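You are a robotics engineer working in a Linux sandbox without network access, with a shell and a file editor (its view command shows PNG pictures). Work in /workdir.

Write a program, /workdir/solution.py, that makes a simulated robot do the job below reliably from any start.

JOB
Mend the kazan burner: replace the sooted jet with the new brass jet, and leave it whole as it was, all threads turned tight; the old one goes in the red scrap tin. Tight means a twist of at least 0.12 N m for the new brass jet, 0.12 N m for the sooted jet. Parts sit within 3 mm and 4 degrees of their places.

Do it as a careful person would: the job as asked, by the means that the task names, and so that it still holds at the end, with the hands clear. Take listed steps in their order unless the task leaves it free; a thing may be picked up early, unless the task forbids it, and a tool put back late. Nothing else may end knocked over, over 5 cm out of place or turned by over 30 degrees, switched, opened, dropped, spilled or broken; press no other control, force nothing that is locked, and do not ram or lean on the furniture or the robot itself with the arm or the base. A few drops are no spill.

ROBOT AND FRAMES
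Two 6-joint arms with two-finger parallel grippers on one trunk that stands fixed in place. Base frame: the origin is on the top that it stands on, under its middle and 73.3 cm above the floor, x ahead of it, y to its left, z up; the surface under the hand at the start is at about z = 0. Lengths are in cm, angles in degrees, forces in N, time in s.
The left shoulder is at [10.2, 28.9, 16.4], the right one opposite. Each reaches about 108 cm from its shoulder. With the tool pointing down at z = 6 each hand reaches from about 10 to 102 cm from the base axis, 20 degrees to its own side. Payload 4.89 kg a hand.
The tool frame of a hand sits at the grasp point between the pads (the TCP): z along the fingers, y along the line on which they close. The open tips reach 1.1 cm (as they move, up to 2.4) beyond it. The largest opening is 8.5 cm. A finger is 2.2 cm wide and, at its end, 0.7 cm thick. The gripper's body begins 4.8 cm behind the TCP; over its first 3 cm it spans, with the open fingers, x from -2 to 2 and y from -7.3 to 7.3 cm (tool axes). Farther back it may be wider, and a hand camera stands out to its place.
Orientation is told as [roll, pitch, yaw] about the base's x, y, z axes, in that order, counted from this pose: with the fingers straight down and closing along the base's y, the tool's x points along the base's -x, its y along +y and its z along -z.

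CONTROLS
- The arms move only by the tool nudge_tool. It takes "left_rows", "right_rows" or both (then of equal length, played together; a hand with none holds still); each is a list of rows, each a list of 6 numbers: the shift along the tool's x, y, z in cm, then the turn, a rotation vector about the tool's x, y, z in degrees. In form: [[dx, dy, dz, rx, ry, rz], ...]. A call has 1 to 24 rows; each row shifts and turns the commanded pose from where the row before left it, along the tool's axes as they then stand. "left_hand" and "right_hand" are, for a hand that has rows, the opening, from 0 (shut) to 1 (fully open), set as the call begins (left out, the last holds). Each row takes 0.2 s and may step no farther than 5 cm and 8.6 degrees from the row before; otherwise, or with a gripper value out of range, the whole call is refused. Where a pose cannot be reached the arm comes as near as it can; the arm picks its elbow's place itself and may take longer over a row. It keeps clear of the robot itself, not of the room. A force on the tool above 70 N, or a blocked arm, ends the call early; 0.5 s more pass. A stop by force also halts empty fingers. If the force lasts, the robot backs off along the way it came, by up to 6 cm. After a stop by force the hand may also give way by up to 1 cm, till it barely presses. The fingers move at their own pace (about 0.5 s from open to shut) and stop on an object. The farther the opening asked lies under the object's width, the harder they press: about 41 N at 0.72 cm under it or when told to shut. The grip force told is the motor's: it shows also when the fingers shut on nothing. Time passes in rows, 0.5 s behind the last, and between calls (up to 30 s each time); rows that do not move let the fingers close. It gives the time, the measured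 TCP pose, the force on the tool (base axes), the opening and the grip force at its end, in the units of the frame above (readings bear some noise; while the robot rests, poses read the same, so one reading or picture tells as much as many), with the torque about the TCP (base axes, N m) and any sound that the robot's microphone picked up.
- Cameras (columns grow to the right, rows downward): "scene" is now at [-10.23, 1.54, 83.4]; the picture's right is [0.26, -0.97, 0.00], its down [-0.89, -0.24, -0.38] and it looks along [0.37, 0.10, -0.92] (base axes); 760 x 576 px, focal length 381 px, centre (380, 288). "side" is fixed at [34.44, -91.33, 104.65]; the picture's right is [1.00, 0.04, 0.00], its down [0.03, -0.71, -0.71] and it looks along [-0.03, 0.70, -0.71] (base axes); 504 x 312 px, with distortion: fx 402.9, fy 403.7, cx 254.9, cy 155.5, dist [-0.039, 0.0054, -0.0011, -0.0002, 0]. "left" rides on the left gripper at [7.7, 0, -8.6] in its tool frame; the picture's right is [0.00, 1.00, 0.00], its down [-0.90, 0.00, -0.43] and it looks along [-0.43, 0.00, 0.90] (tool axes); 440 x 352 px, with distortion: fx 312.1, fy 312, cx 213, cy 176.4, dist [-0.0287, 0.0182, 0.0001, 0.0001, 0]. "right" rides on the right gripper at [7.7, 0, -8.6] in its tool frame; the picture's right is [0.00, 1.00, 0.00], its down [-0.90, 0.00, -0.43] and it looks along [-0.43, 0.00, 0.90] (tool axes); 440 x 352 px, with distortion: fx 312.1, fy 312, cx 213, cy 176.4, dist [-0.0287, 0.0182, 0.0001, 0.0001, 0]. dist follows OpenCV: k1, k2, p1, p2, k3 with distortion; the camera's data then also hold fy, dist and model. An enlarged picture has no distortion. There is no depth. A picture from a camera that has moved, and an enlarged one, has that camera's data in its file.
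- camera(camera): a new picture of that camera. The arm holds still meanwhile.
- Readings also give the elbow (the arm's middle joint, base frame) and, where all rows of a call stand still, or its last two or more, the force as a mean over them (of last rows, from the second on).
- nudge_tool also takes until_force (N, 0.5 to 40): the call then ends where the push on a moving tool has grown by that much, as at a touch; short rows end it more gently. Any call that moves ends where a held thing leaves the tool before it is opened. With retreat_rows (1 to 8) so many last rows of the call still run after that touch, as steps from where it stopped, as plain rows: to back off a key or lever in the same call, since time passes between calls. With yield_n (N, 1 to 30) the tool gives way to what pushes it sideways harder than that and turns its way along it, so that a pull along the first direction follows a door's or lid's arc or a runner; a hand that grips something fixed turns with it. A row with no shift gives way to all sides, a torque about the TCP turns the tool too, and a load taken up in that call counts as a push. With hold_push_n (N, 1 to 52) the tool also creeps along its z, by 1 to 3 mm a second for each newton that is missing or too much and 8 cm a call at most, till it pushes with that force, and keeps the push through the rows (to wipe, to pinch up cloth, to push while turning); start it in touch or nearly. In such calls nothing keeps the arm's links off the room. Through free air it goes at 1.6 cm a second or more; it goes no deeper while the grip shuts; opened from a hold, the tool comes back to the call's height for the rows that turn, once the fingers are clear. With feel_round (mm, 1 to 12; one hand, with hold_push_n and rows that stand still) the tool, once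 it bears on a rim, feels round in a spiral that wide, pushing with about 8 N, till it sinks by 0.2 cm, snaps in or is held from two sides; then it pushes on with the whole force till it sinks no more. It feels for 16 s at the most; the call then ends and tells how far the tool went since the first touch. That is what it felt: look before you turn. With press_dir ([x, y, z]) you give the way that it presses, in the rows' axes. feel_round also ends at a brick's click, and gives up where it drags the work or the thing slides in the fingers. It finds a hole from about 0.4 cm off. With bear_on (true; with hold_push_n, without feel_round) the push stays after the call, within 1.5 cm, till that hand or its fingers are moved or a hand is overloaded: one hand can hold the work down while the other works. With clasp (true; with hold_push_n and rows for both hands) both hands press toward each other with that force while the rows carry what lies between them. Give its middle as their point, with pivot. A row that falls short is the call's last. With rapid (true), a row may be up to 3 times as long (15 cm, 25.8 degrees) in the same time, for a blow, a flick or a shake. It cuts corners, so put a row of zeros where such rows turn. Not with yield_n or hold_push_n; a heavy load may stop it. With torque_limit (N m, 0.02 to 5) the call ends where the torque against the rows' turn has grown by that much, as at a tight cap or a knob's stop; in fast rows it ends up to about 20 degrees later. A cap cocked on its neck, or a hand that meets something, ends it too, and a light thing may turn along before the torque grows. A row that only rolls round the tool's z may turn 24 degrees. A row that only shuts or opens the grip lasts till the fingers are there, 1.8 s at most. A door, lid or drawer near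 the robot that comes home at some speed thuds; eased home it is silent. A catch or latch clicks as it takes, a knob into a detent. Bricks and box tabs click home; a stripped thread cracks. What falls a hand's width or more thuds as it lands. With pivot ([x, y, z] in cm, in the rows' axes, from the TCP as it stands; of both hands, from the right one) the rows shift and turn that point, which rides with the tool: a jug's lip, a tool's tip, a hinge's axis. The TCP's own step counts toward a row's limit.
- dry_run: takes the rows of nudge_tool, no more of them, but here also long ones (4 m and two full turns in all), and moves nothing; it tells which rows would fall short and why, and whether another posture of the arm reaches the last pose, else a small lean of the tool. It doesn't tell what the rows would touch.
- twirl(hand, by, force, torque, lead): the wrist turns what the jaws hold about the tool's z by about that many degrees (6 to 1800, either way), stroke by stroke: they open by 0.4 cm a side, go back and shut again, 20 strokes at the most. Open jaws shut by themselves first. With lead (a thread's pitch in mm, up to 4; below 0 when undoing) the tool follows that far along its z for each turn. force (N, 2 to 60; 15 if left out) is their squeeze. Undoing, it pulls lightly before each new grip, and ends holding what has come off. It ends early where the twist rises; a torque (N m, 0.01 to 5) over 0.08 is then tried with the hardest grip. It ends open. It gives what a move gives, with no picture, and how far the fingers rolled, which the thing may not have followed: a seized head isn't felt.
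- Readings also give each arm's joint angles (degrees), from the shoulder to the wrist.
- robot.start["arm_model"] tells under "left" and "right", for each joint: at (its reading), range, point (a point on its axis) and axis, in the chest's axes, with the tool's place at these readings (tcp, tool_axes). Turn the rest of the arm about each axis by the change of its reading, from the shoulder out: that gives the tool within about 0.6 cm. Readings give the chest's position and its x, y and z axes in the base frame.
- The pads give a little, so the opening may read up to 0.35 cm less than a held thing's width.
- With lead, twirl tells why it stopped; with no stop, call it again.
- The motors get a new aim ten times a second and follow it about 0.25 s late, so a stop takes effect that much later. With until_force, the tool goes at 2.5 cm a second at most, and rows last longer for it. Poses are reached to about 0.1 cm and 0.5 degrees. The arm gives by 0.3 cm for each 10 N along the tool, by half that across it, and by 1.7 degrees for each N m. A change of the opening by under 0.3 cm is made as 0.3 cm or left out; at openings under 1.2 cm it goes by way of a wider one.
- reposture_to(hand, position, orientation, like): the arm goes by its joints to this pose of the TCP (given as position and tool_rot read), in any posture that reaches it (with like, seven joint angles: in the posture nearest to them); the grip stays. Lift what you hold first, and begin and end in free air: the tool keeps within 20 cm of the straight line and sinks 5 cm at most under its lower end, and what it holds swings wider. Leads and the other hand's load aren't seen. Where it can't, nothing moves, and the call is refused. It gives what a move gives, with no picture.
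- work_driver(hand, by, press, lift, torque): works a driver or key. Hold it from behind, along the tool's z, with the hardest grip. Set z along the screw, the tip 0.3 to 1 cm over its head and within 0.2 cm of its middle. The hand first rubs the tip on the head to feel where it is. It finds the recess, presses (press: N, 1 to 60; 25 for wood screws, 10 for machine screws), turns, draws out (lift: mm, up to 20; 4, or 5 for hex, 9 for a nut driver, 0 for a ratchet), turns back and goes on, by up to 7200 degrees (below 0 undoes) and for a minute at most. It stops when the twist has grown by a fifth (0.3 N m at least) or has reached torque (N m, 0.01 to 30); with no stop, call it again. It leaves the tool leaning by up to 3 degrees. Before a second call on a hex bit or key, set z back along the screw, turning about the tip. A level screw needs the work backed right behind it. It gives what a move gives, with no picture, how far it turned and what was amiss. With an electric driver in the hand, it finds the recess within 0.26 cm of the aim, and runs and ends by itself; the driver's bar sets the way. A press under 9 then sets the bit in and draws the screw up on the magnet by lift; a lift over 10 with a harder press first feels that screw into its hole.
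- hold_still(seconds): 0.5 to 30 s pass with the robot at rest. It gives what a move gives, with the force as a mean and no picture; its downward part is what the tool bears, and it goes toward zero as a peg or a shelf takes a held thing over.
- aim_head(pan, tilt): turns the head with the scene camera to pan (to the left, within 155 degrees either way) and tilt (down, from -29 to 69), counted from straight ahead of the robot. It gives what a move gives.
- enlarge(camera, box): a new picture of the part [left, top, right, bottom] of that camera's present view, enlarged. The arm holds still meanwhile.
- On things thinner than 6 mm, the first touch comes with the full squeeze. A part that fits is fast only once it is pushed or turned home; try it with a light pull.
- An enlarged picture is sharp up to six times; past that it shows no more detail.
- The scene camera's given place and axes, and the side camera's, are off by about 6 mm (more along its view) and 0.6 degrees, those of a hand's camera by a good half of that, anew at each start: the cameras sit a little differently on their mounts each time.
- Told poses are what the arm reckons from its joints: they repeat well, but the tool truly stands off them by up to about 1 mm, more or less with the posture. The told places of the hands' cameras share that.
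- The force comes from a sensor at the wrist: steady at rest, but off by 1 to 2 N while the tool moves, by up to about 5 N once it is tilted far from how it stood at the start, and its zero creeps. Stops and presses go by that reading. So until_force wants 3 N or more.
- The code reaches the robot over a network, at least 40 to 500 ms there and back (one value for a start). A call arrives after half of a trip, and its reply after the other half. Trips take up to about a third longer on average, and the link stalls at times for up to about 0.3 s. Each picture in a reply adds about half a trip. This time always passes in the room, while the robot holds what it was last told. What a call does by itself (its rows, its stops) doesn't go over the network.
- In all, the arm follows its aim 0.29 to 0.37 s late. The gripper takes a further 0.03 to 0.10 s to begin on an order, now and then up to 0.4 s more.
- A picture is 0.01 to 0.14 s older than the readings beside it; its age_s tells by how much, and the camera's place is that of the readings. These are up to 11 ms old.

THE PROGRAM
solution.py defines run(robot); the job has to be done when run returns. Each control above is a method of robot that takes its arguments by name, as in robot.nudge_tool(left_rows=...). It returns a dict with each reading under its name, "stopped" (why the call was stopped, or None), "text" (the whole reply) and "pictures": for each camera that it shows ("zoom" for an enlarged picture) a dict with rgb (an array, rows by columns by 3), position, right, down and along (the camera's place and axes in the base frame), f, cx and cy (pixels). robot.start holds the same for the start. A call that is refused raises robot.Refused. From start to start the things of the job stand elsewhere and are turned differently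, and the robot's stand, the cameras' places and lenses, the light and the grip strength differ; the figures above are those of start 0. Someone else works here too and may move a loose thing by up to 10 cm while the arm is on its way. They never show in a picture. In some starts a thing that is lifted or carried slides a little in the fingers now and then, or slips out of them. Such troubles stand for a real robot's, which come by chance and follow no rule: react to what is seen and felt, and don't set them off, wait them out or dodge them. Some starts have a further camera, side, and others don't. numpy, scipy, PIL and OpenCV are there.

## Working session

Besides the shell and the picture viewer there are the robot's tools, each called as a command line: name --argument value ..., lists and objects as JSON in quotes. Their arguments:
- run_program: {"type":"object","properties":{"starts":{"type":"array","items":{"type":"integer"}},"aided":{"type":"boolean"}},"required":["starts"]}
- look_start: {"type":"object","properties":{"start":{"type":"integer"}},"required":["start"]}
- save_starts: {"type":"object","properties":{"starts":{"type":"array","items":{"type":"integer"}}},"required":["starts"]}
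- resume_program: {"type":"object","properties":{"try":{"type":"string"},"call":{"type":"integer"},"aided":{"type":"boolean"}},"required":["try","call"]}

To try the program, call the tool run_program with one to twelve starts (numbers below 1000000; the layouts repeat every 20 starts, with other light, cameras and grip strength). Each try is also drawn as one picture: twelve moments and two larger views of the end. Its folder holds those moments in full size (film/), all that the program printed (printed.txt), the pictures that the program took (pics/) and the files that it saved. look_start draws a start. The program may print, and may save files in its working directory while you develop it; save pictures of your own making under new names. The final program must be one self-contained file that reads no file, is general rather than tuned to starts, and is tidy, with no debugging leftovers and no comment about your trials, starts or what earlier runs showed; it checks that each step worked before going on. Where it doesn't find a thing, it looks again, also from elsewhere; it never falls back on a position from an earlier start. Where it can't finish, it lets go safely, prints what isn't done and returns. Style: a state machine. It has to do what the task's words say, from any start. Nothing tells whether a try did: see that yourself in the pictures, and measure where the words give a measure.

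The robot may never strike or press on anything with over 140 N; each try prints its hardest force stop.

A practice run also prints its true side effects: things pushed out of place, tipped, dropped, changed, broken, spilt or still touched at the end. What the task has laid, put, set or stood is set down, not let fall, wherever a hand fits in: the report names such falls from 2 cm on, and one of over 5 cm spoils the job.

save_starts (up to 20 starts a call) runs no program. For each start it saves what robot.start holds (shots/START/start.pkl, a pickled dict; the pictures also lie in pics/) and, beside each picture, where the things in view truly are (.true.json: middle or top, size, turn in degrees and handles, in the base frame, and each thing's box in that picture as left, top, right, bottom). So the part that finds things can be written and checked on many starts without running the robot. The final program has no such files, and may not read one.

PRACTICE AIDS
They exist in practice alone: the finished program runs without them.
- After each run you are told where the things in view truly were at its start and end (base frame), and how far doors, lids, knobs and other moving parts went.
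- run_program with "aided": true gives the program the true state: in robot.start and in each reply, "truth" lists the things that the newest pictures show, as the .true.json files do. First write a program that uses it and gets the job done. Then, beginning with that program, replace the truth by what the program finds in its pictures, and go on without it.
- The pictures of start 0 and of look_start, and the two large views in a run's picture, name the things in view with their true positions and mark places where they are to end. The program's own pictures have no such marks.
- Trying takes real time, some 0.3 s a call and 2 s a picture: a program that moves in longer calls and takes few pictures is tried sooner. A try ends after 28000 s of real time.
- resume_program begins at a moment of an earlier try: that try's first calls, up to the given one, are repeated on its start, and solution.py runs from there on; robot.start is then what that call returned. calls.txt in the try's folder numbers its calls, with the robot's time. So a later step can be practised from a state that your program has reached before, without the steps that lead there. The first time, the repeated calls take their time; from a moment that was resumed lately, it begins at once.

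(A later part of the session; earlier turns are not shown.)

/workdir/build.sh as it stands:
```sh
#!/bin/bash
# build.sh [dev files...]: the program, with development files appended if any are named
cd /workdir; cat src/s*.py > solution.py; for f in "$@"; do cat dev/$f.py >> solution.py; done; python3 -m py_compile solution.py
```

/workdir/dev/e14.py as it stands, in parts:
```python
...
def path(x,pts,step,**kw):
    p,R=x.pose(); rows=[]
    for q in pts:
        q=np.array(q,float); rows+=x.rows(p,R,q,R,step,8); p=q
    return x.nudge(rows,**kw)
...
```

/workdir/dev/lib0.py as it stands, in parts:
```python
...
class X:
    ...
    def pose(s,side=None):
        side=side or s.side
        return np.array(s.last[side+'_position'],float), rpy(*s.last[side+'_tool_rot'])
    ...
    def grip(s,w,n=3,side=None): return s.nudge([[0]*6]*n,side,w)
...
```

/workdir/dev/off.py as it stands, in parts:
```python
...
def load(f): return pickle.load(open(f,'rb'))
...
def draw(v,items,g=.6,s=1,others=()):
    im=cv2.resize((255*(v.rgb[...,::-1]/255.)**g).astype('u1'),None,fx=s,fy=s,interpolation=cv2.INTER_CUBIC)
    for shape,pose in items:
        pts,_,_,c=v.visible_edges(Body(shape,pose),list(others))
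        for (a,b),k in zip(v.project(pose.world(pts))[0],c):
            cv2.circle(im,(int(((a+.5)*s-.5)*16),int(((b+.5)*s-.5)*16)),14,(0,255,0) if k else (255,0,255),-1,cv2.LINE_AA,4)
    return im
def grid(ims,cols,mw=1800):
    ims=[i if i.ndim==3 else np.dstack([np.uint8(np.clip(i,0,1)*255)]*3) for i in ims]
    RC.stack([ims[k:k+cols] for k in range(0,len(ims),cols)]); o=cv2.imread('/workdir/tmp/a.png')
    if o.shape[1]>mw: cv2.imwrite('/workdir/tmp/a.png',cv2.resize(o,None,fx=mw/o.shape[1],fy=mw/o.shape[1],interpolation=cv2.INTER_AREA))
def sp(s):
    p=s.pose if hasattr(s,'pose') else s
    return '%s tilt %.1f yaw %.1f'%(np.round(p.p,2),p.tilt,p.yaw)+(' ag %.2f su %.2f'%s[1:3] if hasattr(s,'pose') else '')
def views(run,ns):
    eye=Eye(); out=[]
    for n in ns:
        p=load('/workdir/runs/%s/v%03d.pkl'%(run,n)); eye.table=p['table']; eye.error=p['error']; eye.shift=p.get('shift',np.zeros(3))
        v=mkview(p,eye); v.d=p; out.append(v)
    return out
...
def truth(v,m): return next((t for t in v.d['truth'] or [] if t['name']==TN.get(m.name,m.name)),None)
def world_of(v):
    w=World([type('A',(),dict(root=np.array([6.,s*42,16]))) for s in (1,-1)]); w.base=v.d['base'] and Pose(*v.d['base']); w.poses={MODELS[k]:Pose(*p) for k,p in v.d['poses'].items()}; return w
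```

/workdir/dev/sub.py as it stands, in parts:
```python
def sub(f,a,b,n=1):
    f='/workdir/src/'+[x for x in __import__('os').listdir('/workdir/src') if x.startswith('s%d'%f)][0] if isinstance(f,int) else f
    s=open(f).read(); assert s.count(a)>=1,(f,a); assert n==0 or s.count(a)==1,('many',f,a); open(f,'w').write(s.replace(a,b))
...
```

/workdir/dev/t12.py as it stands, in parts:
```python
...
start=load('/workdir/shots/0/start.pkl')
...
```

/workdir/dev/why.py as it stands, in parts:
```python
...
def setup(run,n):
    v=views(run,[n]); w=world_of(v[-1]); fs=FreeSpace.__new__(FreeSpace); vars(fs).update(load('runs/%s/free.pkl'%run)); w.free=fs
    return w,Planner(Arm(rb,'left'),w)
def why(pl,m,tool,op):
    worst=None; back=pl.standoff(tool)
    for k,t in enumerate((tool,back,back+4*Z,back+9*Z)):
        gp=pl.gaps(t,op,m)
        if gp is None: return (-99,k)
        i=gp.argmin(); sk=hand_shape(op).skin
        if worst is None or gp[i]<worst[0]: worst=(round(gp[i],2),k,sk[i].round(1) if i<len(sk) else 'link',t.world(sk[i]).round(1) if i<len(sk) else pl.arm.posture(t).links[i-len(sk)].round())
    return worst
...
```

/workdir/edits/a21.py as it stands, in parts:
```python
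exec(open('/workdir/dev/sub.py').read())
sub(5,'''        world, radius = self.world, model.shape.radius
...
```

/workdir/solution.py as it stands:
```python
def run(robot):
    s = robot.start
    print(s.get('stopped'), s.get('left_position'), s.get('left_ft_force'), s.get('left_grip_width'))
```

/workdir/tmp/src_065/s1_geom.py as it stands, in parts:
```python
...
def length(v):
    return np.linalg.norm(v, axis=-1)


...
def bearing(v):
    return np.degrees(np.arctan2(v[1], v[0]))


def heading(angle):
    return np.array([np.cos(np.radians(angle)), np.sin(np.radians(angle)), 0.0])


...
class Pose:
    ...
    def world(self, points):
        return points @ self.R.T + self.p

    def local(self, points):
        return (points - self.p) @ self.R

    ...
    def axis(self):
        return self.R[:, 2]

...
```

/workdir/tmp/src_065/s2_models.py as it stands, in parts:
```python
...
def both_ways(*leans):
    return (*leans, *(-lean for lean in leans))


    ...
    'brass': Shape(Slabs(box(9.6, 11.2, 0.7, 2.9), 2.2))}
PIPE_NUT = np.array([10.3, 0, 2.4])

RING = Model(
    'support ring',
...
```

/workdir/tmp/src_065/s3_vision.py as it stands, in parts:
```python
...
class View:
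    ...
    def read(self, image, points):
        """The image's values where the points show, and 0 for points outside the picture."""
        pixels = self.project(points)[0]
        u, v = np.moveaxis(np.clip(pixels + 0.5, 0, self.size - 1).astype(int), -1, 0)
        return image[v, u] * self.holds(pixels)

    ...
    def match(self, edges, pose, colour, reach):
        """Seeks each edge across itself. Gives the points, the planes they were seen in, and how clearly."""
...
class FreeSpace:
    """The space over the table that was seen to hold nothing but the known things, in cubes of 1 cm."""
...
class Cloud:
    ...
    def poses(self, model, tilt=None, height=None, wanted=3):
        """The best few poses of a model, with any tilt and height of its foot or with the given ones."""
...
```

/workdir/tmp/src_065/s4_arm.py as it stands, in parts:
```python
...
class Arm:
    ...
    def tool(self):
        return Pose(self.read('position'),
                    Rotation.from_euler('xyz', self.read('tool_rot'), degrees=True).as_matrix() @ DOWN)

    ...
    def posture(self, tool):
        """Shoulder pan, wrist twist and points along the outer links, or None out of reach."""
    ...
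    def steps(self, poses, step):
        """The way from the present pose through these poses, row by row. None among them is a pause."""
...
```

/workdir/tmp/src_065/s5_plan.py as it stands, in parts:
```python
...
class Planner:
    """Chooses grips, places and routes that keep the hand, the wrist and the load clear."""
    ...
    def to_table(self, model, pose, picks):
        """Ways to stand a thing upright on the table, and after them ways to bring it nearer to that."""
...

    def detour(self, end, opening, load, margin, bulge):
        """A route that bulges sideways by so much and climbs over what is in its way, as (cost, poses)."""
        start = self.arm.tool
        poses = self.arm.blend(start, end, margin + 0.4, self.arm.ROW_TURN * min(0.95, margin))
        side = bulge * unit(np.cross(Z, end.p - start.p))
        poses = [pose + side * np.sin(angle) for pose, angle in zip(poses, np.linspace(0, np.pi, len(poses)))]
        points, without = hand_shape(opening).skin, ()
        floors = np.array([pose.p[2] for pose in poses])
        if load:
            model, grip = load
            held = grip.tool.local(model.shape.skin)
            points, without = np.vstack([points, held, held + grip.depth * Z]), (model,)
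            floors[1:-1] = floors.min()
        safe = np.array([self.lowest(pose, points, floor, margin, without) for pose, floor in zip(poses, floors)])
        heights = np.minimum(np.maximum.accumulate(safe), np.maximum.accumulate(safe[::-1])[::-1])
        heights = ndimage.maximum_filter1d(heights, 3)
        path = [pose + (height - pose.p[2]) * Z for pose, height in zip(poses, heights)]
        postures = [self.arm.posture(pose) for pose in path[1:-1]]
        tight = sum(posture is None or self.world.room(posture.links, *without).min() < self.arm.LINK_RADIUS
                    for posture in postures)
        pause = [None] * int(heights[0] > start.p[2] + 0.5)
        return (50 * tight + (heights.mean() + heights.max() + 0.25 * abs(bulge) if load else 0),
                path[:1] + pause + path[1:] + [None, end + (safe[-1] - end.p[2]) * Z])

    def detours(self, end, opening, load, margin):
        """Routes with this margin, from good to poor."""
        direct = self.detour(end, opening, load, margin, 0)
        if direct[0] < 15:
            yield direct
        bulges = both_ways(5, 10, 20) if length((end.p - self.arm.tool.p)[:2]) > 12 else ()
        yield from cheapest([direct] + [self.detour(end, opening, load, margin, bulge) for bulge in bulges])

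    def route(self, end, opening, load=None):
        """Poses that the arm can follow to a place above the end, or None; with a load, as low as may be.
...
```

resume_program --try "067_start418" --call 214 --aided true

```text
start 418: the program ran to its end; ended at 441 s after 0 calls; force stops 1, the hardest at 70 N; side effects: gorelka head is still touched; picture: runs/070_start418/film.png
truly, at the start (base frame, cm): burner head middle [37.0, 15.0, 6.9], turned -90.0 degrees; brass flame ring middle [37.0, 15.0, 10.9], turned -90.0 degrees; flame cap middle [37.0, 15.0, 11.8], turned -90.0 degrees; kazan support ring middle [37.0, 15.0, 13.5], turned -90.0 degrees; new brass jet middle [19.5, -10.4, 1.2], turned 177.0 degrees; gorelka scrap top [34.0, -4.0, 0.4], turned -86.0 degrees; leaflet middle [61.0, -0.6, 13.3], turned -99.0 degrees; red scrap tin middle [34.0, -4.0, 1.3], turned -86.0 degrees
truly, at the end (base frame, cm): burner head middle [42.6, 48.9, 4.1], turned -127.0 degrees; brass flame ring middle [60.1, 36.0, 0.9], turned -91.0 degrees; flame cap middle [36.0, 64.0, 0.7], turned -90.0 degrees; kazan support ring middle [62.2, 58.1, 1.7], turned -90.0 degrees; new brass jet middle [34.1, -20.0, 1.5], turned -155.0 degrees; sooted jet middle [37.0, 15.0, 6.1], turned -90.0 degrees; gorelka scrap top [34.0, -4.0, 0.4], turned -86.0 degrees
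stopped in row 11 (left hand): the force on the tool passed its limit at 70 N (the readings are from after the stop); the commanded pose is now the measured one [42.09, 47.64, 9.58] [1.6, 0.2, 4.1] 1.43
```

```bash
cd /workdir; head -48 runs/068_start412/log.txt | cut -c1-170; cat dev/why.py; cat dev/drop.py
```

```text
    1 make_room                            cpu0.1  
        base (31.88 10.05 0.00) t0.0 y-90 eye (-0.21 0.18 0.67) (-0.01 -0.07 0.02)
   77 survey                               cpu3.6  
   91 map_table   scrap tin                cpu6.6  
        seen v11-12 scrap tin True (27.67 -8.57 0.00) t0.0 y48 ag 0.65 su 0.64 err (-0.13 0.02 -0.05) true t0 y48.0 
  102 locate      scrap tin                cpu0.9  
        seen v13-14 new brass jet True (15.11 -10.21 1.23) t91.7 y-139 ag 0.94 su 0.71 err (-0.14 0.01 -0.01) true t90 y-139.0 rival t17 su 0.66
  112 locate      new brass jet            cpu3.2  
  112 plan        new brass jet  the table cpu0.6 lean 45 pick (12.99 -11.85 2.66) l45.3 s-137 place (16.00 -20.00 0.00) t0.0 y-179 
  128 grasp       new brass jet  the table cpu0.1  w 2.35 z 2.69
  134 carry       new brass jet  the table cpu0.2  w 2.35 z 4.15
        stop touched (17.41 -19.58 2.76) l44.7 s-164 w 2.35 F [-0.6 -0.7 -0.7] Tz -0.03 
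  140 set_down    new brass jet  the table cpu0.0  
        seen v15-16 support ring True (31.88 10.06 11.75) t0.4 y-90 ag 0.78 su 0.71 err (-0.11 0.06 -0.00) true t0 y-90.0 rival t179 su 0.62
  152 locate      support ring   the table cpu3.2  
  152 plan        support ring   the table cpu0.6 lean 0 pick (25.59 10.05 14.96) l0.0 s-90 place (30.00 -30.00 0.00) t0.0 y-90 
  169 grasp       support ring   the table cpu0.1  w 5.39 z 15.00
  185 carry       support ring   the table cpu5.3  w 5.39 z 5.41
        stop touched (23.71 -29.97 3.15) l0.3 s-90 w 5.39 F [-0.3  0.5 -4.5] Tz 0.0 
  192 set_down    support ring   the table cpu0.0  
        seen v17-18 flame cap True (31.91 10.05 11.13) t0.8 y-90 ag 0.91 su 0.87 err (-0.08 0.04 -0.05) true t0 y-90.0 
  202 locate      flame cap      the table cpu1.9  
  202 plan        flame cap      the table cpu0.7 lean 0 pick (31.92 13.32 13.54) l0.0 s0 place (60.00 52.00 0.00) t0.0 y-90 
  216 grasp       flame cap      the table cpu0.1  w 3.92 z 13.59
  236 carry       flame cap      the table cpu5.4  w 3.92 z 4.40
        stop touched (60.03 55.32 2.48) l0.2 s0 w 3.92 F [-0.4 -0.5 -2.1] Tz -0.01 
  242 set_down    flame cap      the table cpu0.0  
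        seen v19-20 flame ring True (31.85 10.05 9.92) t0.3 y-90 ag 0.81 su 0.67 err (-0.17 0.04 -0.00) true t0 y-91.0 rival t180 su 0.68
  257 locate      flame ring     the table cpu2.3  
  257 plan        flame ring     the table cpu0.8 lean 0 pick (31.83 14.62 13.42) l0.0 s0 place (60.00 28.00 0.00) t0.0 y-90 
  270 grasp       flame ring     the table cpu0.0  w 0.81 z 13.42
  287 carry       flame ring     the table cpu2.8  w 0.81 z 5.23
        stop touched (59.97 32.63 3.47) l0.3 s0 w 0.81 F [-0.5 -0.5 -1.1] Tz -0.01 
  293 set_down    flame ring     the table cpu0.0  
        seen v21-22 burner head True (31.94 10.14 3.01) t1.3 y-90 ag 0.91 su 0.78 err (-0.11 0.10 0.00) true t0 y-91.0 rival t68 su 0.33
  306 locate      burner head    the table cpu3.6  
  306 plan        burner head    the table cpu0.8 lean 0 pick (31.79 13.68 10.21) l0.0 s0 place (42.00 40.00 0.00) t0.0 y-90 
  321 grasp       burner head    the table cpu0.0  w 3.89 z 10.23
  336 carry       burner head    the table cpu4.2  w 3.83 z 10.56
        stop touched (41.96 43.60 7.17) l0.6 s-0 w 3.83 F [-0.6  0.5 -1.4] Tz -0.03 
  344 set_down    burner head    the table cpu0.0  
        seen v23-24 scrap tin True (27.71 -8.54 0.00) t0.0 y48 ag 0.68 su 0.64 err (-0.08 0.06 -0.05) true t0 y48.0 
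  359 locate      scrap tin      loosen    cpu1.1  
        seen v25-26 sooted jet True (31.79 10.04 4.59) t6.6 y-90 ag 0.85 su 0.59 err (-0.14 0.09 -0.00) true t0 y-90.0 
  369 locate      sooted jet     loosen    cpu2.2  
        twirl {'by': -1800, 'lead': -1.25, 'force': 30, 'torque': 0.6} ->  -840.0 (32.02 10.04 7.67) l0.9 s120 3.6
        stop touched (32.02 10.04 7.68) l0.9 s120 w 2.41 F [-0.8 -0.5  0.5] Tz -0.01 
        twirl {'by': -1800, 'lead': -1.25, 'force': 30, 'torque': 0.3} -> it has come off its thread and is still held -540.0 (32.00 10.04 8.27) l0.7 s120 2.41
exec(open('dev/off.py').read())
class Rb: pass
rb=Rb(); rb.start=load('shots/0/start.pkl'); Arm.reaches=lambda s,p: True
def setup(run,n):
    v=views(run,[n]); w=world_of(v[-1]); fs=FreeSpace.__new__(FreeSpace); vars(fs).update(load('runs/%s/free.pkl'%run)); w.free=fs
    return w,Planner(Arm(rb,'left'),w)
def why(pl,m,tool,op):
    worst=None; back=pl.standoff(tool)
    for k,t in enumerate((tool,back,back+4*Z,back+9*Z)):
        gp=pl.gaps(t,op,m)
        if gp is None: return (-99,k)
        i=gp.argmin(); sk=hand_shape(op).skin
        if worst is None or gp[i]<worst[0]: worst=(round(gp[i],2),k,sk[i].round(1) if i<len(sk) else 'link',t.world(sk[i]).round(1) if i<len(sk) else pl.arm.posture(t).links[i-len(sk)].round())
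    return worst
if __name__=='__main__':
    w,pl=setup('045_start2',30); m=NEW_JET
    for g in m.straight_grips[:4]: print(why(pl,m,w.poses[m]@g.tool,g.opening))
    print((w.free.space[10:26,70:90:2,26]).round().astype(int))
    w,pl=setup('045_start11',66); m=CAP; w.poses[m]=m.resting((58,22),turn(180*Y))
    from collections import Counter
    print(Counter(g.lean for c,g in pl.picks(m,w.poses[m],m.spare_grips)))
    for lean in (125,150):
        r=[why(pl,m,w.poses[m]@g.tool,round(g.width+.6,1)) for g in m.spare_grips if g.lean==lean]; print(lean,max(r,key=lambda a:a[0]))

# ---- development only: opens the fingers part way through some carries, to exercise the recoveries
_RNG = [None]; _DROPS = [0]; _ARMED = [None]
def _carry(old, job):
    if _RNG[0] is None: _RNG[0] = np.random.default_rng(int(abs(job.world.base.p.sum()) * 1e5) % 100000 + SALT)
    far = length(job.way.place.p - job.arm.tool.p) > 8
    _ARMED[0] = _RNG[0].uniform(0.05, 0.95) if far and _DROPS[0] < MOST_DROPS and _RNG[0].random() < CHANCE.get(job.thing.name, 0.25) else None
    try: return old(job)
    finally: _ARMED[0] = None
_wrap(Job, 'carry', _carry)
def _follow2(old, arm, poses, step, *a, **k):
    if _ARMED[0] is None: return old(arm, poses, step, *a, **k)
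    steps = arm.steps(poses, step); n = max(2, int(len(steps) * _ARMED[0])); _ARMED[0] = None
    r = old(arm, steps[1:n], step * 1.01)
    if r: return r
    _DROPS[0] += 1; _log('        DROP', _J[0].thing.name, _st(arm.tool))
    arm.play([STILL] * 2, _J[0].grip.opening); arm.play([STILL] * 3)
    return LOST
_wrap(Arm, 'follow', _follow2)
SALT, MOST_DROPS, CHANCE = 2, 4, {}
```

```bash
cd /workdir; python3 dev/mkresume.py 068_start412 17 "w.poses.pop(CAP); job.last_seen[CAP] = w.seat(CAP) + np.array([4, 4, 0]); job.fallen.add(CAP); job.doubt(CAP, FLAME_RING); job.MOST_TRIES = 2"
```

```text
(no output)
```

resume_program --try "067_start412" --call 143 --aided true

```text
start 412: the program ran to its end; ended at 381 s after 69 calls; force stops 0; side effects: none; picture: runs/071_start412/film.png
truly, at the start (base frame, cm): burner head middle [32.0, 10.0, 6.9], turned -90.0 degrees; brass flame ring middle [32.0, 10.0, 10.9], turned -90.0 degrees; flame cap middle [32.0, 10.0, 11.8], turned -90.0 degrees; kazan support ring middle [32.0, 10.0, 13.5], turned -90.0 degrees; new brass jet middle [14.1, -11.2, 1.2], turned -139.0 degrees; sooted jet middle [32.0, 10.0, 6.1], turned -90.0 degrees; gorelka scrap top [27.8, -8.6, 0.4], turned 48.0 degrees; leaflet middle [55.9, -7.2, 13.3], turned -99.0 degrees; red scrap tin middle [27.8, -8.6, 1.3], turned 48.0 degrees
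truly, at the end (base frame, cm): burner head middle [31.9, 9.9, 6.9], turned -90.0 degrees; brass flame ring middle [31.9, 9.9, 10.9], turned -90.0 degrees; flame cap middle [38.2, 16.2, 7.7], turned -128.0 degrees; kazan support ring middle [30.0, -30.0, 1.7], turned -90.0 degrees; new brass jet middle [14.0, -10.0, 1.5], turned 71.0 degrees; sooted jet middle [32.0, 10.0, 6.1], turned -90.0 degrees; gorelka scrap top [27.8, -8.6, 0.4], turned 48.0 degrees; leaflet middle [55.9, -7.2, 13.3], turned -99.0 degrees
Stopped (flame cap: no success with "the table"). Not done: the new jet is not tight on the burner; the old jet is not in the tin; the flame cap is not in its place; the support ring is not in its place.
```

```bash
cd /workdir; cat runs/071_start412/log.txt | cut -c1-190; cat > dev/t20.py <<'E'
exec(open('dev/off.py').read())
vs=views('071_start412',[3,4,7,8])
print(truth(vs[0],CAP))
w=world_of(views('071_start412',[9])[0]); print(sp(w.poses[CAP]))
grid([draw(v,[(CAP.shape,w.poses[CAP])],g=.5,s=1) for v in vs],4)
E
python3 dev/t20.py
```

```text
  264 locate      flame cap                cpu0.0  
        seen v3-4 flame cap True (37.77 15.91 8.13) t41.0 y157 ag 0.76 su 0.70 err (-0.13 0.02 -0.08) true t41 y-132.0 rival t66 su 0.37
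  292 search      flame cap                cpu5.5  
        seen v5-6 flame ring True (31.88 10.10 9.91) t0.5 y-90 ag 0.83 su 0.69 err (-0.15 0.00 -0.00) true t0 y-90.0 rival t180 su 0.69
  304 locate      flame ring               cpu2.2  
  304 plan        flame cap      the table cpu0.6  
  322 drag        flame cap      the table cpu5.6  
        seen v7-8 flame cap True (37.75 15.90 7.20) t41.8 y157 ag 0.75 su 0.70 err (-0.14 0.01 -0.01) true t42 y-128.0 rival t13 su 0.65
  332 locate      flame cap      the table cpu2.4  
        seen v9-10 burner head True (31.92 9.80 3.07) t2.0 y-90 ag 0.78 su 0.52 err (-0.12 0.11 0.00) true t0 y-90.0 rival t68 su 0.31
  343 locate      burner head    the table cpu3.5  
  343 plan        flame cap      the table cpu0.6  
  343 drag        flame cap      the table cpu4.5  
        seen v11-12 flame cap True (37.77 15.92 7.18) t41.6 y157 ag 0.77 su 0.72 err (-0.13 0.03 -0.03) true t42 y-128.0 rival t8 su 0.50
  362 locate      flame cap      the table cpu2.7  
        seen v13-14 burner head True (31.92 9.76 3.07) t2.1 y-90 ag 0.77 su 0.51 err (-0.11 0.09 0.00) true t0 y-90.0 rival t70 su 0.29
  374 locate      burner head    the table cpu3.7  
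give_up GiveUp('flame cap: no success with "the table"') 
{'name': 'flame cap', 'centre': [38.2, 16.2, 8.7], 'size': [10.6, 10.6, 1.3], 'yaw': -132.0, 'tilt': 41, 'foot_top_z': [4.5, 12.9]}
[37.75 15.9   7.2 ] tilt 41.8 yaw 156.9
```

View /workdir/tmp/a.png

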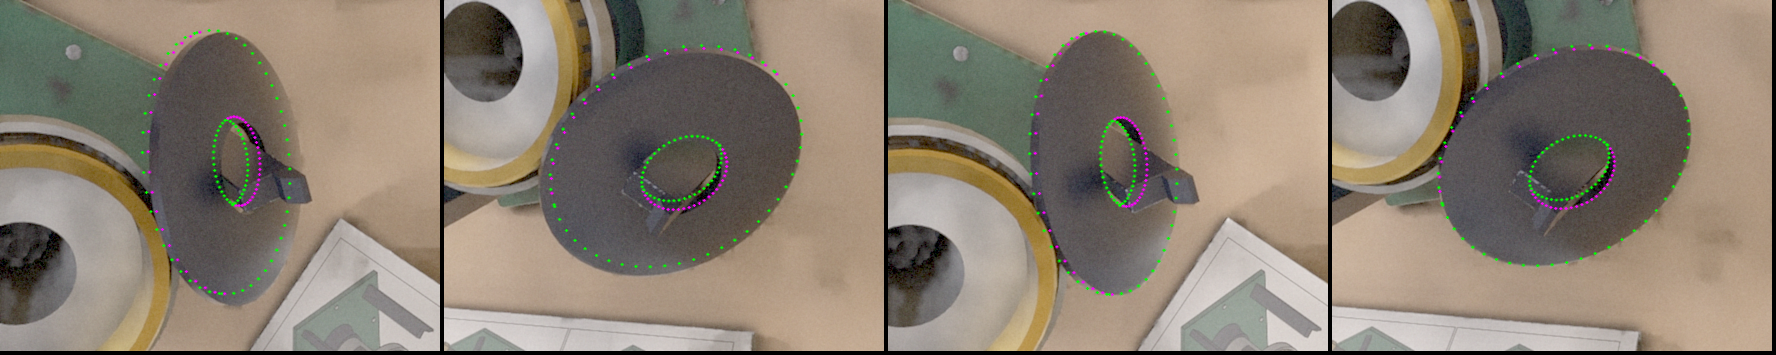

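```bash
cd /workdir; cat > dev/t20.py <<'E'
__name__='x'; exec(open('dev/why.py').read())
from collections import Counter
for n in (5,9):
    w,pl=setup('071_start412',n); m=CAP; pose=w.poses[m]; print(sp(pose), 'axis',pose.axis.round(2), 'root',pl.arm.root)
    pk=pl.picks(m,pose,m.grips); ps=pl.picks(m,pose,m.spare_grips)
    print(len(pk),Counter(g.lean for c,g in ps))
    for lean in (0,22,50,90,125,135,150):
        r=[(why(pl,m,pose@g.tool,round(g.width+.6,1)),round(180-(pose@g.tool).tilt)) for g in (*m.grips,*m.spare_grips) if g.lean==lean and 180-(pose@g.tool).tilt<72]
        r.sort(key=lambda a:-a[0][0]); print(lean,len(r),r[:2])
    for picks in pk,ps:
        if picks: print('ways',[ (round(x.cost,1),x.grip.lean,sp(x.target)) for x in itertools.islice(pl.to_table(m,pose,picks),3)])
    print(pl.way(m,TABLE))
E
python3 dev/t20.py
```

```text
[37.77 15.91  8.13] tilt 41.0 yaw 156.9 axis [0.46 0.47 0.75] root [ 5.9984 41.9988 16.41  ]
0 Counter()
0 48 [((np.float64(-0.26), 0, array([ 0.2, -3.6,  1.5]), array([37.9, 16.3,  9.1])), 41), ((np.float64(-0.26), 0, array([-0.2,  3.6,  1.5]), array([37.9, 16.3,  9.1])), 41)]
22 96 [((np.float64(-0.36), 0, array([ 0.2, -3. ,  2.2]), array([38.2, 16.4,  8.2])), 32), ((np.float64(-0.37), 0, array([ 0.7, -3. ,  1.8]), array([37.8, 16. ,  9.7])), 62)]
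50 56 [((np.float64(-0.37), 0, array([ 1.1, -3.1,  1.6]), array([37.7, 16. ,  8.9])), 18), ((np.float64(-0.37), 0, array([-1.1,  3.1,  1.6]), array([37.7, 16. ,  8.9])), 18)]
90 16 [((np.float64(-0.35), 0, array([ 0.2, -1.2,  2. ]), array([34.5, 13.9, 11. ])), 50), ((np.float64(-0.35), 0, array([0.7, 1.1, 1.9]), array([36. , 12.3, 11.1])), 49)]
125 0 []
135 0 []
150 0 []
None
[37.75 15.9   7.2 ] tilt 41.8 yaw 156.9 axis [0.47 0.48 0.74] root [ 5.9984 41.9988 16.41  ]
0 Counter()
0 48 [((np.float64(-0.27), 0, array([-0.2, -2.2,  2. ]), array([38.6, 16.6,  6.9])), 42), ((np.float64(-0.27), 0, array([0.2, 2.2, 2. ]), array([38.6, 16.6,  6.9])), 42)]
22 96 [((np.float64(-0.36), 0, array([ 0.7, -3. ,  1.8]), array([37.8, 16. ,  8.7])), 63), ((np.float64(-0.36), 0, array([-0.7,  3. ,  1.8]), array([37.8, 16. ,  8.7])), 63)]
50 56 [((np.float64(-0.37), 0, array([-1.1, -3.1,  0.2]), array([37.6, 15.8,  9.3])), 10), ((np.float64(-0.37), 0, array([1.1, 3.1, 0.2]), array([37.6, 15.8,  9.3])), 10)]
90 16 [((np.float64(-0.36), 0, array([ 1.1,  6. , -4.9]), array([31.1,  5.6, 11.1])), 48), ((np.float64(-0.36), 0, array([-1.1, -6. , -4.9]), array([31.1,  5.6, 11.1])), 48)]
125 0 []
135 0 []
150 0 []
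None
```

```bash
cd /workdir; cat > dev/t21.py <<'E'
import glob,re,numpy as np
for f in sorted(glob.glob('runs/*/log.txt')):
    L=open(f).read().split('\n'); base=None
    for i,l in enumerate(L):
        m=re.match(r'\s+base \((\S+) (\S+) \S+\) t\S+ y(\S+)',l)
        if m: base=np.array([float(m[1]),float(m[2])]); yaw=float(m[3])
        m=re.match(r'\s+\d+ dropped\s+(.+?)\s{2,}|\s+\d+ dropped\s+(.+?) (the|its)',l)
        if m and base is not None:
            name=(m[1] or m[2]).replace(' the table','').replace(' its seat','').strip()
            for k in L[i:i+12]:
                s=re.match(r'\s+seen \S+ (.+?) True \((\S+) (\S+) (\S+)\) t(\S+)',k)
                if s and s[1]==name:
                    d=np.array([float(s[2]),float(s[3])])-base; r=np.hypot(*d); a=(np.degrees(np.arctan2(d[1],d[0]))-yaw+45)%90-45
                    if r<17 and 'jet' not in name:
                        end=[x for x in L if 'finish' in x or 'give_up GiveUp' in x]
                        print(f.split('/')[1],name,'r%.1f a%.0f z%s t%s'%(r,abs(a),s[4],s[5]),'drags',sum(' drag ' in x and name in x for x in L[i:]),'OK' if end and 'finish' in end[-1] else (end[-1][8:60] if end else '?'))
                    break
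E
python3 dev/t21.py; grep -l ' dropped ' runs/*/log.txt | wc -l;  cat runs/*/log.txt | grep -c ' dropped '
```

```text
025_start1 flame ring r13.9 a6 z1.75 t179.5 drags 0 OK
025_start2 support ring r2.4 a21 z12.22 t8.6 drags 0 ?
037_start16 support ring r2.0 a11 z12.20 t9.0 drags 0 ?
037_start17 burner head r5.4 a41 z4.21 t46.2 drags 7 ?
039_start17 flame cap r16.9 a14 z0.08 t0.8 drags 0 GiveUp('new brass jet: no success with "the table"')
039_start7 burner head r7.1 a25 z3.14 t73.5 drags 8 GiveUp('burner head: no success with "the table"') 
045_start14 flame ring r16.7 a2 z1.72 t179.7 drags 0 OK
045_start3 flame ring r1.8 a6 z12.45 t170.9 drags 0 OK
047_start0 flame ring r16.1 a7 z-0.05 t0.6 drags 0 OK
047_start0 flame cap r16.2 a18 z1.21 t179.4 drags 0 OK
047_start16 flame cap r1.3 a39 z11.62 t8.0 drags 0 OK
047_start22 burner head r5.7 a27 z3.18 t67.4 drags 0 OK
047_start34 burner head r1.0 a16 z4.07 t18.5 drags 0 OK
047_start34 burner head r0.1 a37 z2.96 t1.0 drags 0 OK
047_start6 flame ring r2.9 a34 z12.62 t168.9 drags 0 OK
049_start16 support ring r16.6 a5 z1.83 t11.6 drags 0 OK
049_start16 support ring r8.0 a42 z6.76 t49.2 drags 0 OK
049_start21 burner head r16.1 a12 z0.00 t1.0 drags 0 OK
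049_start27 support ring r15.5 a45 z0.40 t2.9 drags 0 OK
049_start27 support ring r15.5 a44 z0.39 t2.9 drags 0 OK
049_start27 support ring r15.6 a43 z0.32 t3.0 drags 0 OK
049_start37 support ring r0.1 a11 z11.79 t0.3 drags 0 OK
049_start37 burner head r15.7 a38 z2.24 t65.5 drags 0 OK
049_start45 flame cap r16.8 a12 z1.26 t179.7 drags 0 OK
051_start27 support ring r7.2 a33 z6.89 t52.4 drags 0 OK
051_start40 flame ring r3.4 a6 z12.57 t178.1 drags 0 OK
051_start44 burner head r6.3 a20 z3.17 t65.3 drags 0 OK
051_start58 flame ring r15.7 a0 z-0.06 t0.4 drags 0 OK
054_start100 burner head r15.0 a13 z2.35 t65.6 drags 0 OK
054_start113 support ring r0.1 a5 z11.77 t0.2 drags 0 OK
055_start116 flame cap r0.1 a11 z11.15 t1.1 drags 0 OK
055_start116 burner head r0.2 a15 z3.04 t0.8 drags 0 OK
055_start118 burner head r0.1 a21 z2.97 t0.9 drags 0 OK
055_start119 support ring r7.1 a42 z6.90 t51.8 drags 0 OK
055_start122 flame ring r0.1 a4 z9.86 t0.1 drags 0 OK
065_start330 support ring r8.3 a44 z6.81 t49.7 drags 0 OK
89
208
```

```bash
cd /workdir; cat > dev/t20.py <<'E'
__name__='x'; exec(open('dev/why.py').read())
from collections import Counter
Planner.MOST_TILT=95
for n in (5,9):
    w,pl=setup('071_start412',n); m=CAP; pose=w.poses[m]; print(sp(pose), 'axis',pose.axis.round(2), 'root',pl.arm.root)
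    ps=pl.picks(m,pose,m.spare_grips)
    print([(round(c,1),g.lean,round(180-(pose@g.tool).tilt),(pose@g.tool).axis.round(1)) for c,g in ps])
    for g in m.spare_grips:
        t=pose@g.tool
        if g.lean==90 and 180-t.tilt<95 and t.R[2,0]>-2: print(round(180-t.tilt),round(bearing(t.axis)),t.R[2,0].round(1),why(pl,m,t,round(g.width+.6,1)))
    if ps: print('ways',[ (round(x.cost,1),x.grip.lean,sp(x.target)) for x in itertools.islice(pl.to_table(m,pose,ps),3)])
    break
E
python3 dev/t20.py
```

```text
[37.77 15.91  8.13] tilt 41.0 yaw 156.9 axis [0.46 0.47 0.75] root [ 5.9984 41.9988 16.41  ]
[]
86 -40 0.7 (-99, 0)
86 -40 -0.7 (-99, 0)
76 -28 0.6 (-99, 0)
76 -28 -0.6 (-99, 0)
67 -15 0.5 (-99, 0)
67 -15 -0.5 (-99, 0)
59 -1 0.4 (-99, 0)
59 -1 -0.4 (-99, 0)
53 15 0.3 (-99, 1)
53 15 -0.3 (np.float64(-0.46), 0, array([ 0.4, -4.9, -3.6]), array([27.7, 12.2, 11.3]))
50 34 0.1 (-99, 0)
50 34 -0.1 (np.float64(-0.35), 0, array([ 0.2, -1.2,  2. ]), array([34.5, 13.9, 11. ]))
49 54 -0.1 (np.float64(-0.35), 0, array([0.7, 1.1, 1.9]), array([36. , 12.3, 11.1]))
49 54 0.1 (np.float64(-0.35), 0, array([-0.7, -1.1,  1.9]), array([36. , 12.3, 11.1]))
52 73 -0.2 (np.float64(-0.36), 0, array([-0.4,  5.5, -4.2]), array([32.8,  5.6, 11.5]))
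52 73 0.2 (np.float64(-0.36), 0, array([ 0.4, -5.5, -4.2]), array([32.8,  5.6, 11.5]))
58 90 -0.4 (np.float64(-1.0), 0, 'link', array([43.,  4., 33.]))
58 90 0.4 (np.float64(-1.0), 0, 'link', array([43.,  4., 33.]))
66 104 -0.5 (np.float64(-6.0), 1, 'link', array([ 46., -14.,  23.]))
66 104 0.5 (np.float64(-6.0), 1, 'link', array([ 46., -14.,  23.]))
75 117 -0.6 (np.float64(-6.0), 0, 'link', array([50., -9., 27.]))
75 117 0.6 (np.float64(-6.0), 0, 'link', array([50., -9., 27.]))
84 129 -0.6 (np.float64(-6.0), 0, 'link', array([58., -8., 12.]))
84 129 0.6 (np.float64(-6.0), 0, 'link', array([58., -8., 12.]))
94 140 -0.7 (np.float64(-6.0), 0, 'link', array([62., -3.,  7.]))
94 140 0.7 (np.float64(-6.0), 0, 'link', array([62., -3.,  7.]))
```

```bash
cd /workdir; cat dev/sub.py; cat > edits/a22.py <<'E'
exec(open('/workdir/dev/sub.py').read())
sub(2, """PIPE_NUT = np.array([10.3, 0, 2.4])
""", """PIPE_NUT = np.array([10.3, 0, 2.4])
POSTS = np.array([8.8 * heading(angle) for angle in (45, 135, 225, 315)])
""")
sub(5, '''    def detour(self, end, opening, load, margin, bulge):''', '''    def snag(self, path, model, grip):
        """The cost of carrying the cap or the flame ring over a post, which would fit through its hole."""
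        places = np.array([tool.world(grip.tool.local(model.shape.middle)) for tool in path])
        gap = length((places[:, None] - self.world.base.world(POSTS))[..., :2]).min()
        return 4 * max(0, 5.8 - gap) * (model in (CAP, FLAME_RING))

    def detour(self, end, opening, load, margin, bulge):''')
sub(5, '''        pause = [None] * int(heights[0] > start.p[2] + 0.5)
        return (50 * tight + (heights.mean() + heights.max() + 0.25 * abs(bulge) if load else 0),
                path[:1] + pause + path[1:] + [None, end + (safe[-1] - end.p[2]) * Z])
''', '''        risk = heights.mean() + heights.max() + 0.25 * abs(bulge) + self.snag(path, *load) if load else 0
        pause = [None] * int(heights[0] > start.p[2] + 0.5)
        return 50 * tight + risk, path[:1] + pause + path[1:] + [None, end + (safe[-1] - end.p[2]) * Z]
''')
sub(5, "both_ways(5, 10, 20)", "both_ways(3, 6, 10, 15, 20)")
E
python3 edits/a22.py; cat dev/t12.py; sed -n 1,200p src/s1_geom.py | grep -n "def \|class " 
```

```text
def sub(f,a,b,n=1):
    f='/workdir/src/'+[x for x in __import__('os').listdir('/workdir/src') if x.startswith('s%d'%f)][0] if isinstance(f,int) else f
    s=open(f).read(); assert s.count(a)>=1,(f,a); assert n==0 or s.count(a)==1,('many',f,a); open(f,'w').write(s.replace(a,b))
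def between(f,a,b,new):
    f='/workdir/src/'+[x for x in __import__('os').listdir('/workdir/src') if x.startswith('s%d'%f)][0] if isinstance(f,int) else f
    s=open(f).read(); assert s.count(a)==1,(f,a,s.count(a)); i=s.index(a); j=s.index(b,i+1) if b else len(s); open(f,'w').write(s[:i]+new+s[j:])
"""offline: the new jet's carries in each layout, with the heights of their routes and how near they come to the edges"""
import sys
code=open('/workdir/dev/off.py').read()
if len(sys.argv)>1: code=code.replace('/workdir/src/','/workdir/tmp/%s/'%sys.argv[1])
exec(code)
import multiprocessing as mp,os
start=load('/workdir/shots/0/start.pkl')
class FakeArm(Arm):
    tool=None
    def reaches(s,poses): return all(s.posture(p) is not None for p in poses if p is not None)
class R: pass
R.start=start
lay={}
for f in sorted(glob.glob('/workdir/runs/0[56]*/free.pkl')):
    run=f.split('/')[-2]
    if run[:3] in('055','057','064'): lay[int(run.split('start')[1])%20]=run
def one(a):
    k,moved=a; run=lay[k]; n=next(n for n in range(11,30) if views(run,[n])[0].d['thing']=='new brass jet'); vs=views(run,[n,n+1]); v=vs[0]
    w=world_of(v); fs=FreeSpace.__new__(FreeSpace); vars(fs).update(load('/workdir/runs/%s/free.pkl'%run)); w.free=fs
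    fs.fronts=np.argwhere(fs.floor>0).min(0)+fs.LOW[:2]
    sc=Scout.__new__(Scout); sc.world=w; sc.look=lambda *a: list(vs); sc.examine(NEW_JET,w.poses[NEW_JET],.13)
    if moved is not None: w.poses[NEW_JET]=NEW_JET.resting(moved,turn(-3*Z)@turn(90*Y))
    arm=FakeArm(R,'left'); pl=Planner(arm,w); out='%2d %s %s b%s j%s'%(k,fs.fronts,fs.walls.astype(int),w.base.p[:2].round().astype(int),w.poses[NEW_JET].p[:2].round().astype(int)); tot=0; edge=0
    for step in range(5):
        goal=SEAT if w.standing(NEW_JET) else TABLE
        if goal==SEAT:
            for m in (*STACK,OLD_JET): w.poses.pop(m)
        way=pl.way(NEW_JET,goal)
        if not way: out+=' NONE'; break
        arm.tool=way.pick; r=pl.route(way.place,way.grip.width,(NEW_JET,way.grip))
        if not r: out+=' NOROUTE'; break
        st=arm.steps(r,1.8); P=np.array([p.p for p in st]); z=P[:,2]; tot+=(z>8).sum()
        e=np.minimum((P[:,:2]-fs.fronts).min(1),fs.walls[1]-P[:,1]); edge+=(e<20).sum()
        out+=' | %s t%.0f z%.0f n%d/%d e%.0f'%(way.target.p[:2].round().astype(int),way.target.tilt,z.max(),(z>8).sum(),len(z),e.min())
        w.poses[NEW_JET]=way.target
        if goal==SEAT: break
    return out,tot,edge
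with mp.Pool(2) as P: res=P.map(one,[(k,None) for k in sorted(lay)]+[(0,(14.1,5.5))],1)
print('\n'.join(r[0] for r in res)); print('high rows',sum(r[1] for r in res),'edge rows',sum(r[2] for r in res))
23:def length(v):
27:def unit(v):
31:def turn(vector):
36:def turn_vector(matrix):
40:def lean_vector(axis):
47:def bearing(v):
51:def heading(angle):
55:def wrapped(angle, period=360.0):
59:def step_up(value, edge, softness):
64:def cheapest(options):
69:class Pose:
70:    def __init__(self, p=(0, 0, 0), R=np.eye(3)):
73:    def __matmul__(self, other):
76:    def __add__(self, shift):
79:    def inverse(self):
82:    def world(self, points):
85:    def local(self, points):
88:    def turned(self, vector, about):
91:    def spun(self, angle):
95:    def axis(self):
99:    def tilt(self):
103:    def yaw(self):
107:def along(start, end, spacing):
113:def lattice(low, high, step):
117:def box(r0, r1, z0, z1):
121:class Outline:
125:    def __init__(self, corners):
136:    def distance(self, r, z):
142:    def rim(self, spacing):
146:class Turned:
150:    def __init__(self, corners, spacing=0.5):
153:    def distance(self, p):
156:    def skin(self):
160:    def edges(self):
164:            def spun(v, offset=0.0):
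176:class Slabs:
179:    def __init__(self, corners, thickness, bearings=(0,), spacing=0.5):
183:    def distance(self, p):
191:    def skin(self):
200:    def edges(self):
```

```bash
cd /workdir; cat > dev/t22.py <<'E'
"""offline: carries of the cap and flame ring in each layout: gap to posts, height, gap to tin"""
import sys
code=open('/workdir/dev/off.py').read()
if len(sys.argv)>1: code=code.replace('/workdir/src/','/workdir/tmp/%s/'%sys.argv[1])
exec(code)
import multiprocessing as mp,os
start=load('/workdir/shots/0/start.pkl')
PS=np.array([8.8 * heading(angle) for angle in (45, 135, 225, 315)])
class FakeArm(Arm):
    tool=None
    def reaches(s,poses): return all(s.posture(p) is not None for p in poses if p is not None)
class R: pass
R.start=start
lay={}
for f in sorted(glob.glob('/workdir/runs/0[56]*/free.pkl')):
    run=f.split('/')[-2]
    if run[:3] in('055','057','064','065'): lay[int(run.split('start')[1])%20]=run
def one(k):
    run=lay[k]; n=next(n for n in range(11,40) if load('/workdir/runs/%s/v%03d.pkl'%(run,n))['thing']=='support ring'); v=views(run,[n])[0]
    w=world_of(v); fs=FreeSpace.__new__(FreeSpace); vars(fs).update(load('/workdir/runs/%s/free.pkl'%run)); w.free=fs
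    if not hasattr(fs,'fronts'): fs.fronts=np.argwhere(fs.floor>0).min(0)+fs.LOW[:2]
    arm=FakeArm(R,'left'); pl=Planner(arm,w); out='%2d b%s y%.0f'%(k,w.base.p[:2].round().astype(int),w.base.yaw); t0=time.process_time()
    for m,goal in ((RING,TABLE),(CAP,TABLE),(FLAME_RING,TABLE),(FLAME_RING,SEAT),(CAP,SEAT)):
        way=pl.way(m,goal)
        if m is not RING:
            arm.tool=way.pick; r=pl.route(way.place,way.grip.width,(m,way.grip))
            st=arm.steps(r,1.8); P=np.array([p.world(way.grip.tool.local(m.shape.middle)) for p in st])
            out+=' | %s post%.1f z%.0f n%d tin%.0f'%(way.target.p[:2].round().astype(int),length((P[:,None]-w.base.world(PS))[...,:2]).min(),P[:,2].max(),len(P),length((P-w.poses[TIN].p)[:,:2]).min())
        w.poses[m]=way.target
    return out+' cpu%.0f'%(time.process_time()-t0)
with mp.Pool(2) as P: print('\n'.join(P.map(one,sorted(lay),1)))
E
nproc; (timeout 560 python3 dev/t22.py > tmp/t22new.txt 2>&1; cat tmp/t22new.txt)
```

```text
2
 0 b[37 15] y-90 | [64 14] post5.5 z15 n31 tin28 | [60 34] post5.6 z15 n40 tin28 | [37 15] post5.6 z15 n40 tin28 | [37 15] post5.5 z15 n31 tin28 cpu21
 1 b[37 15] y-90 | [64 14] post5.4 z15 n32 tin31 | [64 34] post6.0 z15 n36 tin31 | [37 15] post6.0 z15 n36 tin31 | [37 15] post5.4 z15 n32 tin31 cpu24
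 2 b[37 15] y-90 | [62 36] post6.1 z14 n48 tin31 | [44 -6] post5.9 z15 n26 tin18 | [37 15] post5.9 z15 n26 tin18 | [37 15] post6.1 z14 n48 tin31 cpu21
 3 b[37  5] y-90 | [38 56] post5.8 z15 n52 tin19 | [60 24] post5.8 z15 n45 tin19 | [37  5] post5.8 z15 n45 tin19 | [37  5] post5.8 z15 n52 tin19 cpu32
 4 b[37  5] y-90 | [60 48] post6.0 z15 n46 tin21 | [64 18] post6.2 z14 n47 tin21 | [37  5] post6.2 z14 n47 tin21 | [37  5] post6.0 z15 n46 tin21 cpu27
 5 b[37 15] y-90 | [36 64] post6.1 z15 n46 tin26 | [42 44] post5.7 z15 n33 tin26 | [37 15] post5.7 z15 n33 tin26 | [37 15] post6.1 z15 n46 tin26 cpu27
 6 b[32 10] y-90 | [60 10] post5.5 z15 n32 tin29 | [38 46] post5.4 z16 n40 tin29 | [32 10] post5.4 z16 n40 tin29 | [32 10] post5.5 z15 n32 tin29 cpu25
 7 b[32 10] y-90 | [60 32] post5.5 z15 n36 tin20 | [54 10] post5.1 z16 n28 tin20 | [32 10] post5.1 z16 n28 tin20 | [32 10] post5.5 z15 n36 tin20 cpu23
 8 b[37 15] y-90 | [64 58] post6.0 z15 n47 tin31 | [44 -6] post5.8 z15 n26 tin17 | [37 15] post5.8 z15 n26 tin17 | [37 15] post6.0 z15 n47 tin31 cpu27
 9 b[32 10] y-90 | [36 60] post5.3 z15 n49 tin22 | [42 40] post5.4 z16 n33 tin22 | [32 10] post5.4 z16 n33 tin22 | [32 10] post5.4 z15 n49 tin22 cpu29
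10 b[32 10] y-90 | [62 10] post5.8 z15 n32 tin23 | [60 28] post6.0 z15 n35 tin23 | [32 10] post6.0 z15 n35 tin23 | [32 10] post5.8 z15 n32 tin23 cpu23
11 b[32 10] y-90 | [36 60] post5.2 z15 n48 tin28 | [42 40] post5.4 z16 n33 tin28 | [32 10] post5.4 z16 n33 tin28 | [32 10] post5.2 z15 n48 tin28 cpu29
12 b[32 10] y-90 | [60 52] post5.7 z15 n50 tin19 | [60 28] post5.8 z15 n50 tin19 | [32 10] post5.8 z15 n50 tin19 | [32 10] post5.7 z15 n50 tin19 cpu30
13 b[37 15] y-90 | [64 12] post5.9 z15 n29 tin31 | [62 32] post6.0 z15 n34 tin31 | [37 15] post6.0 z15 n34 tin31 | [37 15] post5.9 z15 n29 tin31 cpu23
14 b[32 10] y-90 | [34 62] post5.0 z15 n52 tin24 | [ 38 -12] post6.1 z14 n26 tin20 | [32 10] post6.1 z14 n26 tin20 | [32 10] post5.2 z15 n50 tin24 cpu29
15 b[32 10] y-90 | [36 62] post5.0 z15 n52 tin26 | [58 28] post5.9 z15 n47 tin26 | [32 10] post5.9 z15 n47 tin26 | [32 10] post5.0 z15 n52 tin26 cpu35
16 b[32 10] y-90 | [36 60] post5.2 z15 n50 tin18 | [42 40] post5.4 z16 n33 tin18 | [32 10] post5.4 z16 n33 tin18 | [32 10] post5.3 z15 n48 tin18 cpu29
17 b[37 15] y-90 | [36 64] post6.0 z15 n46 tin29 | [58 28] post6.1 z15 n30 tin29 | [37 15] post6.1 z15 n30 tin29 | [37 15] post6.0 z15 n46 tin29 cpu28
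18 b[37 15] y-90 | [36 64] post6.0 z15 n46 tin19 | [60 36] post5.6 z15 n47 tin19 | [37 15] post5.6 z15 n47 tin19 | [37 15] post6.0 z15 n46 tin19 cpu28
19 b[32 10] y-90 | [ 30 -18] post5.3 z15 n32 tin19 | [60 26] post6.1 z15 n49 tin28 | [32 10] post6.1 z15 n49 tin28 | [32 10] post5.3 z15 n32 tin19 cpu23
```

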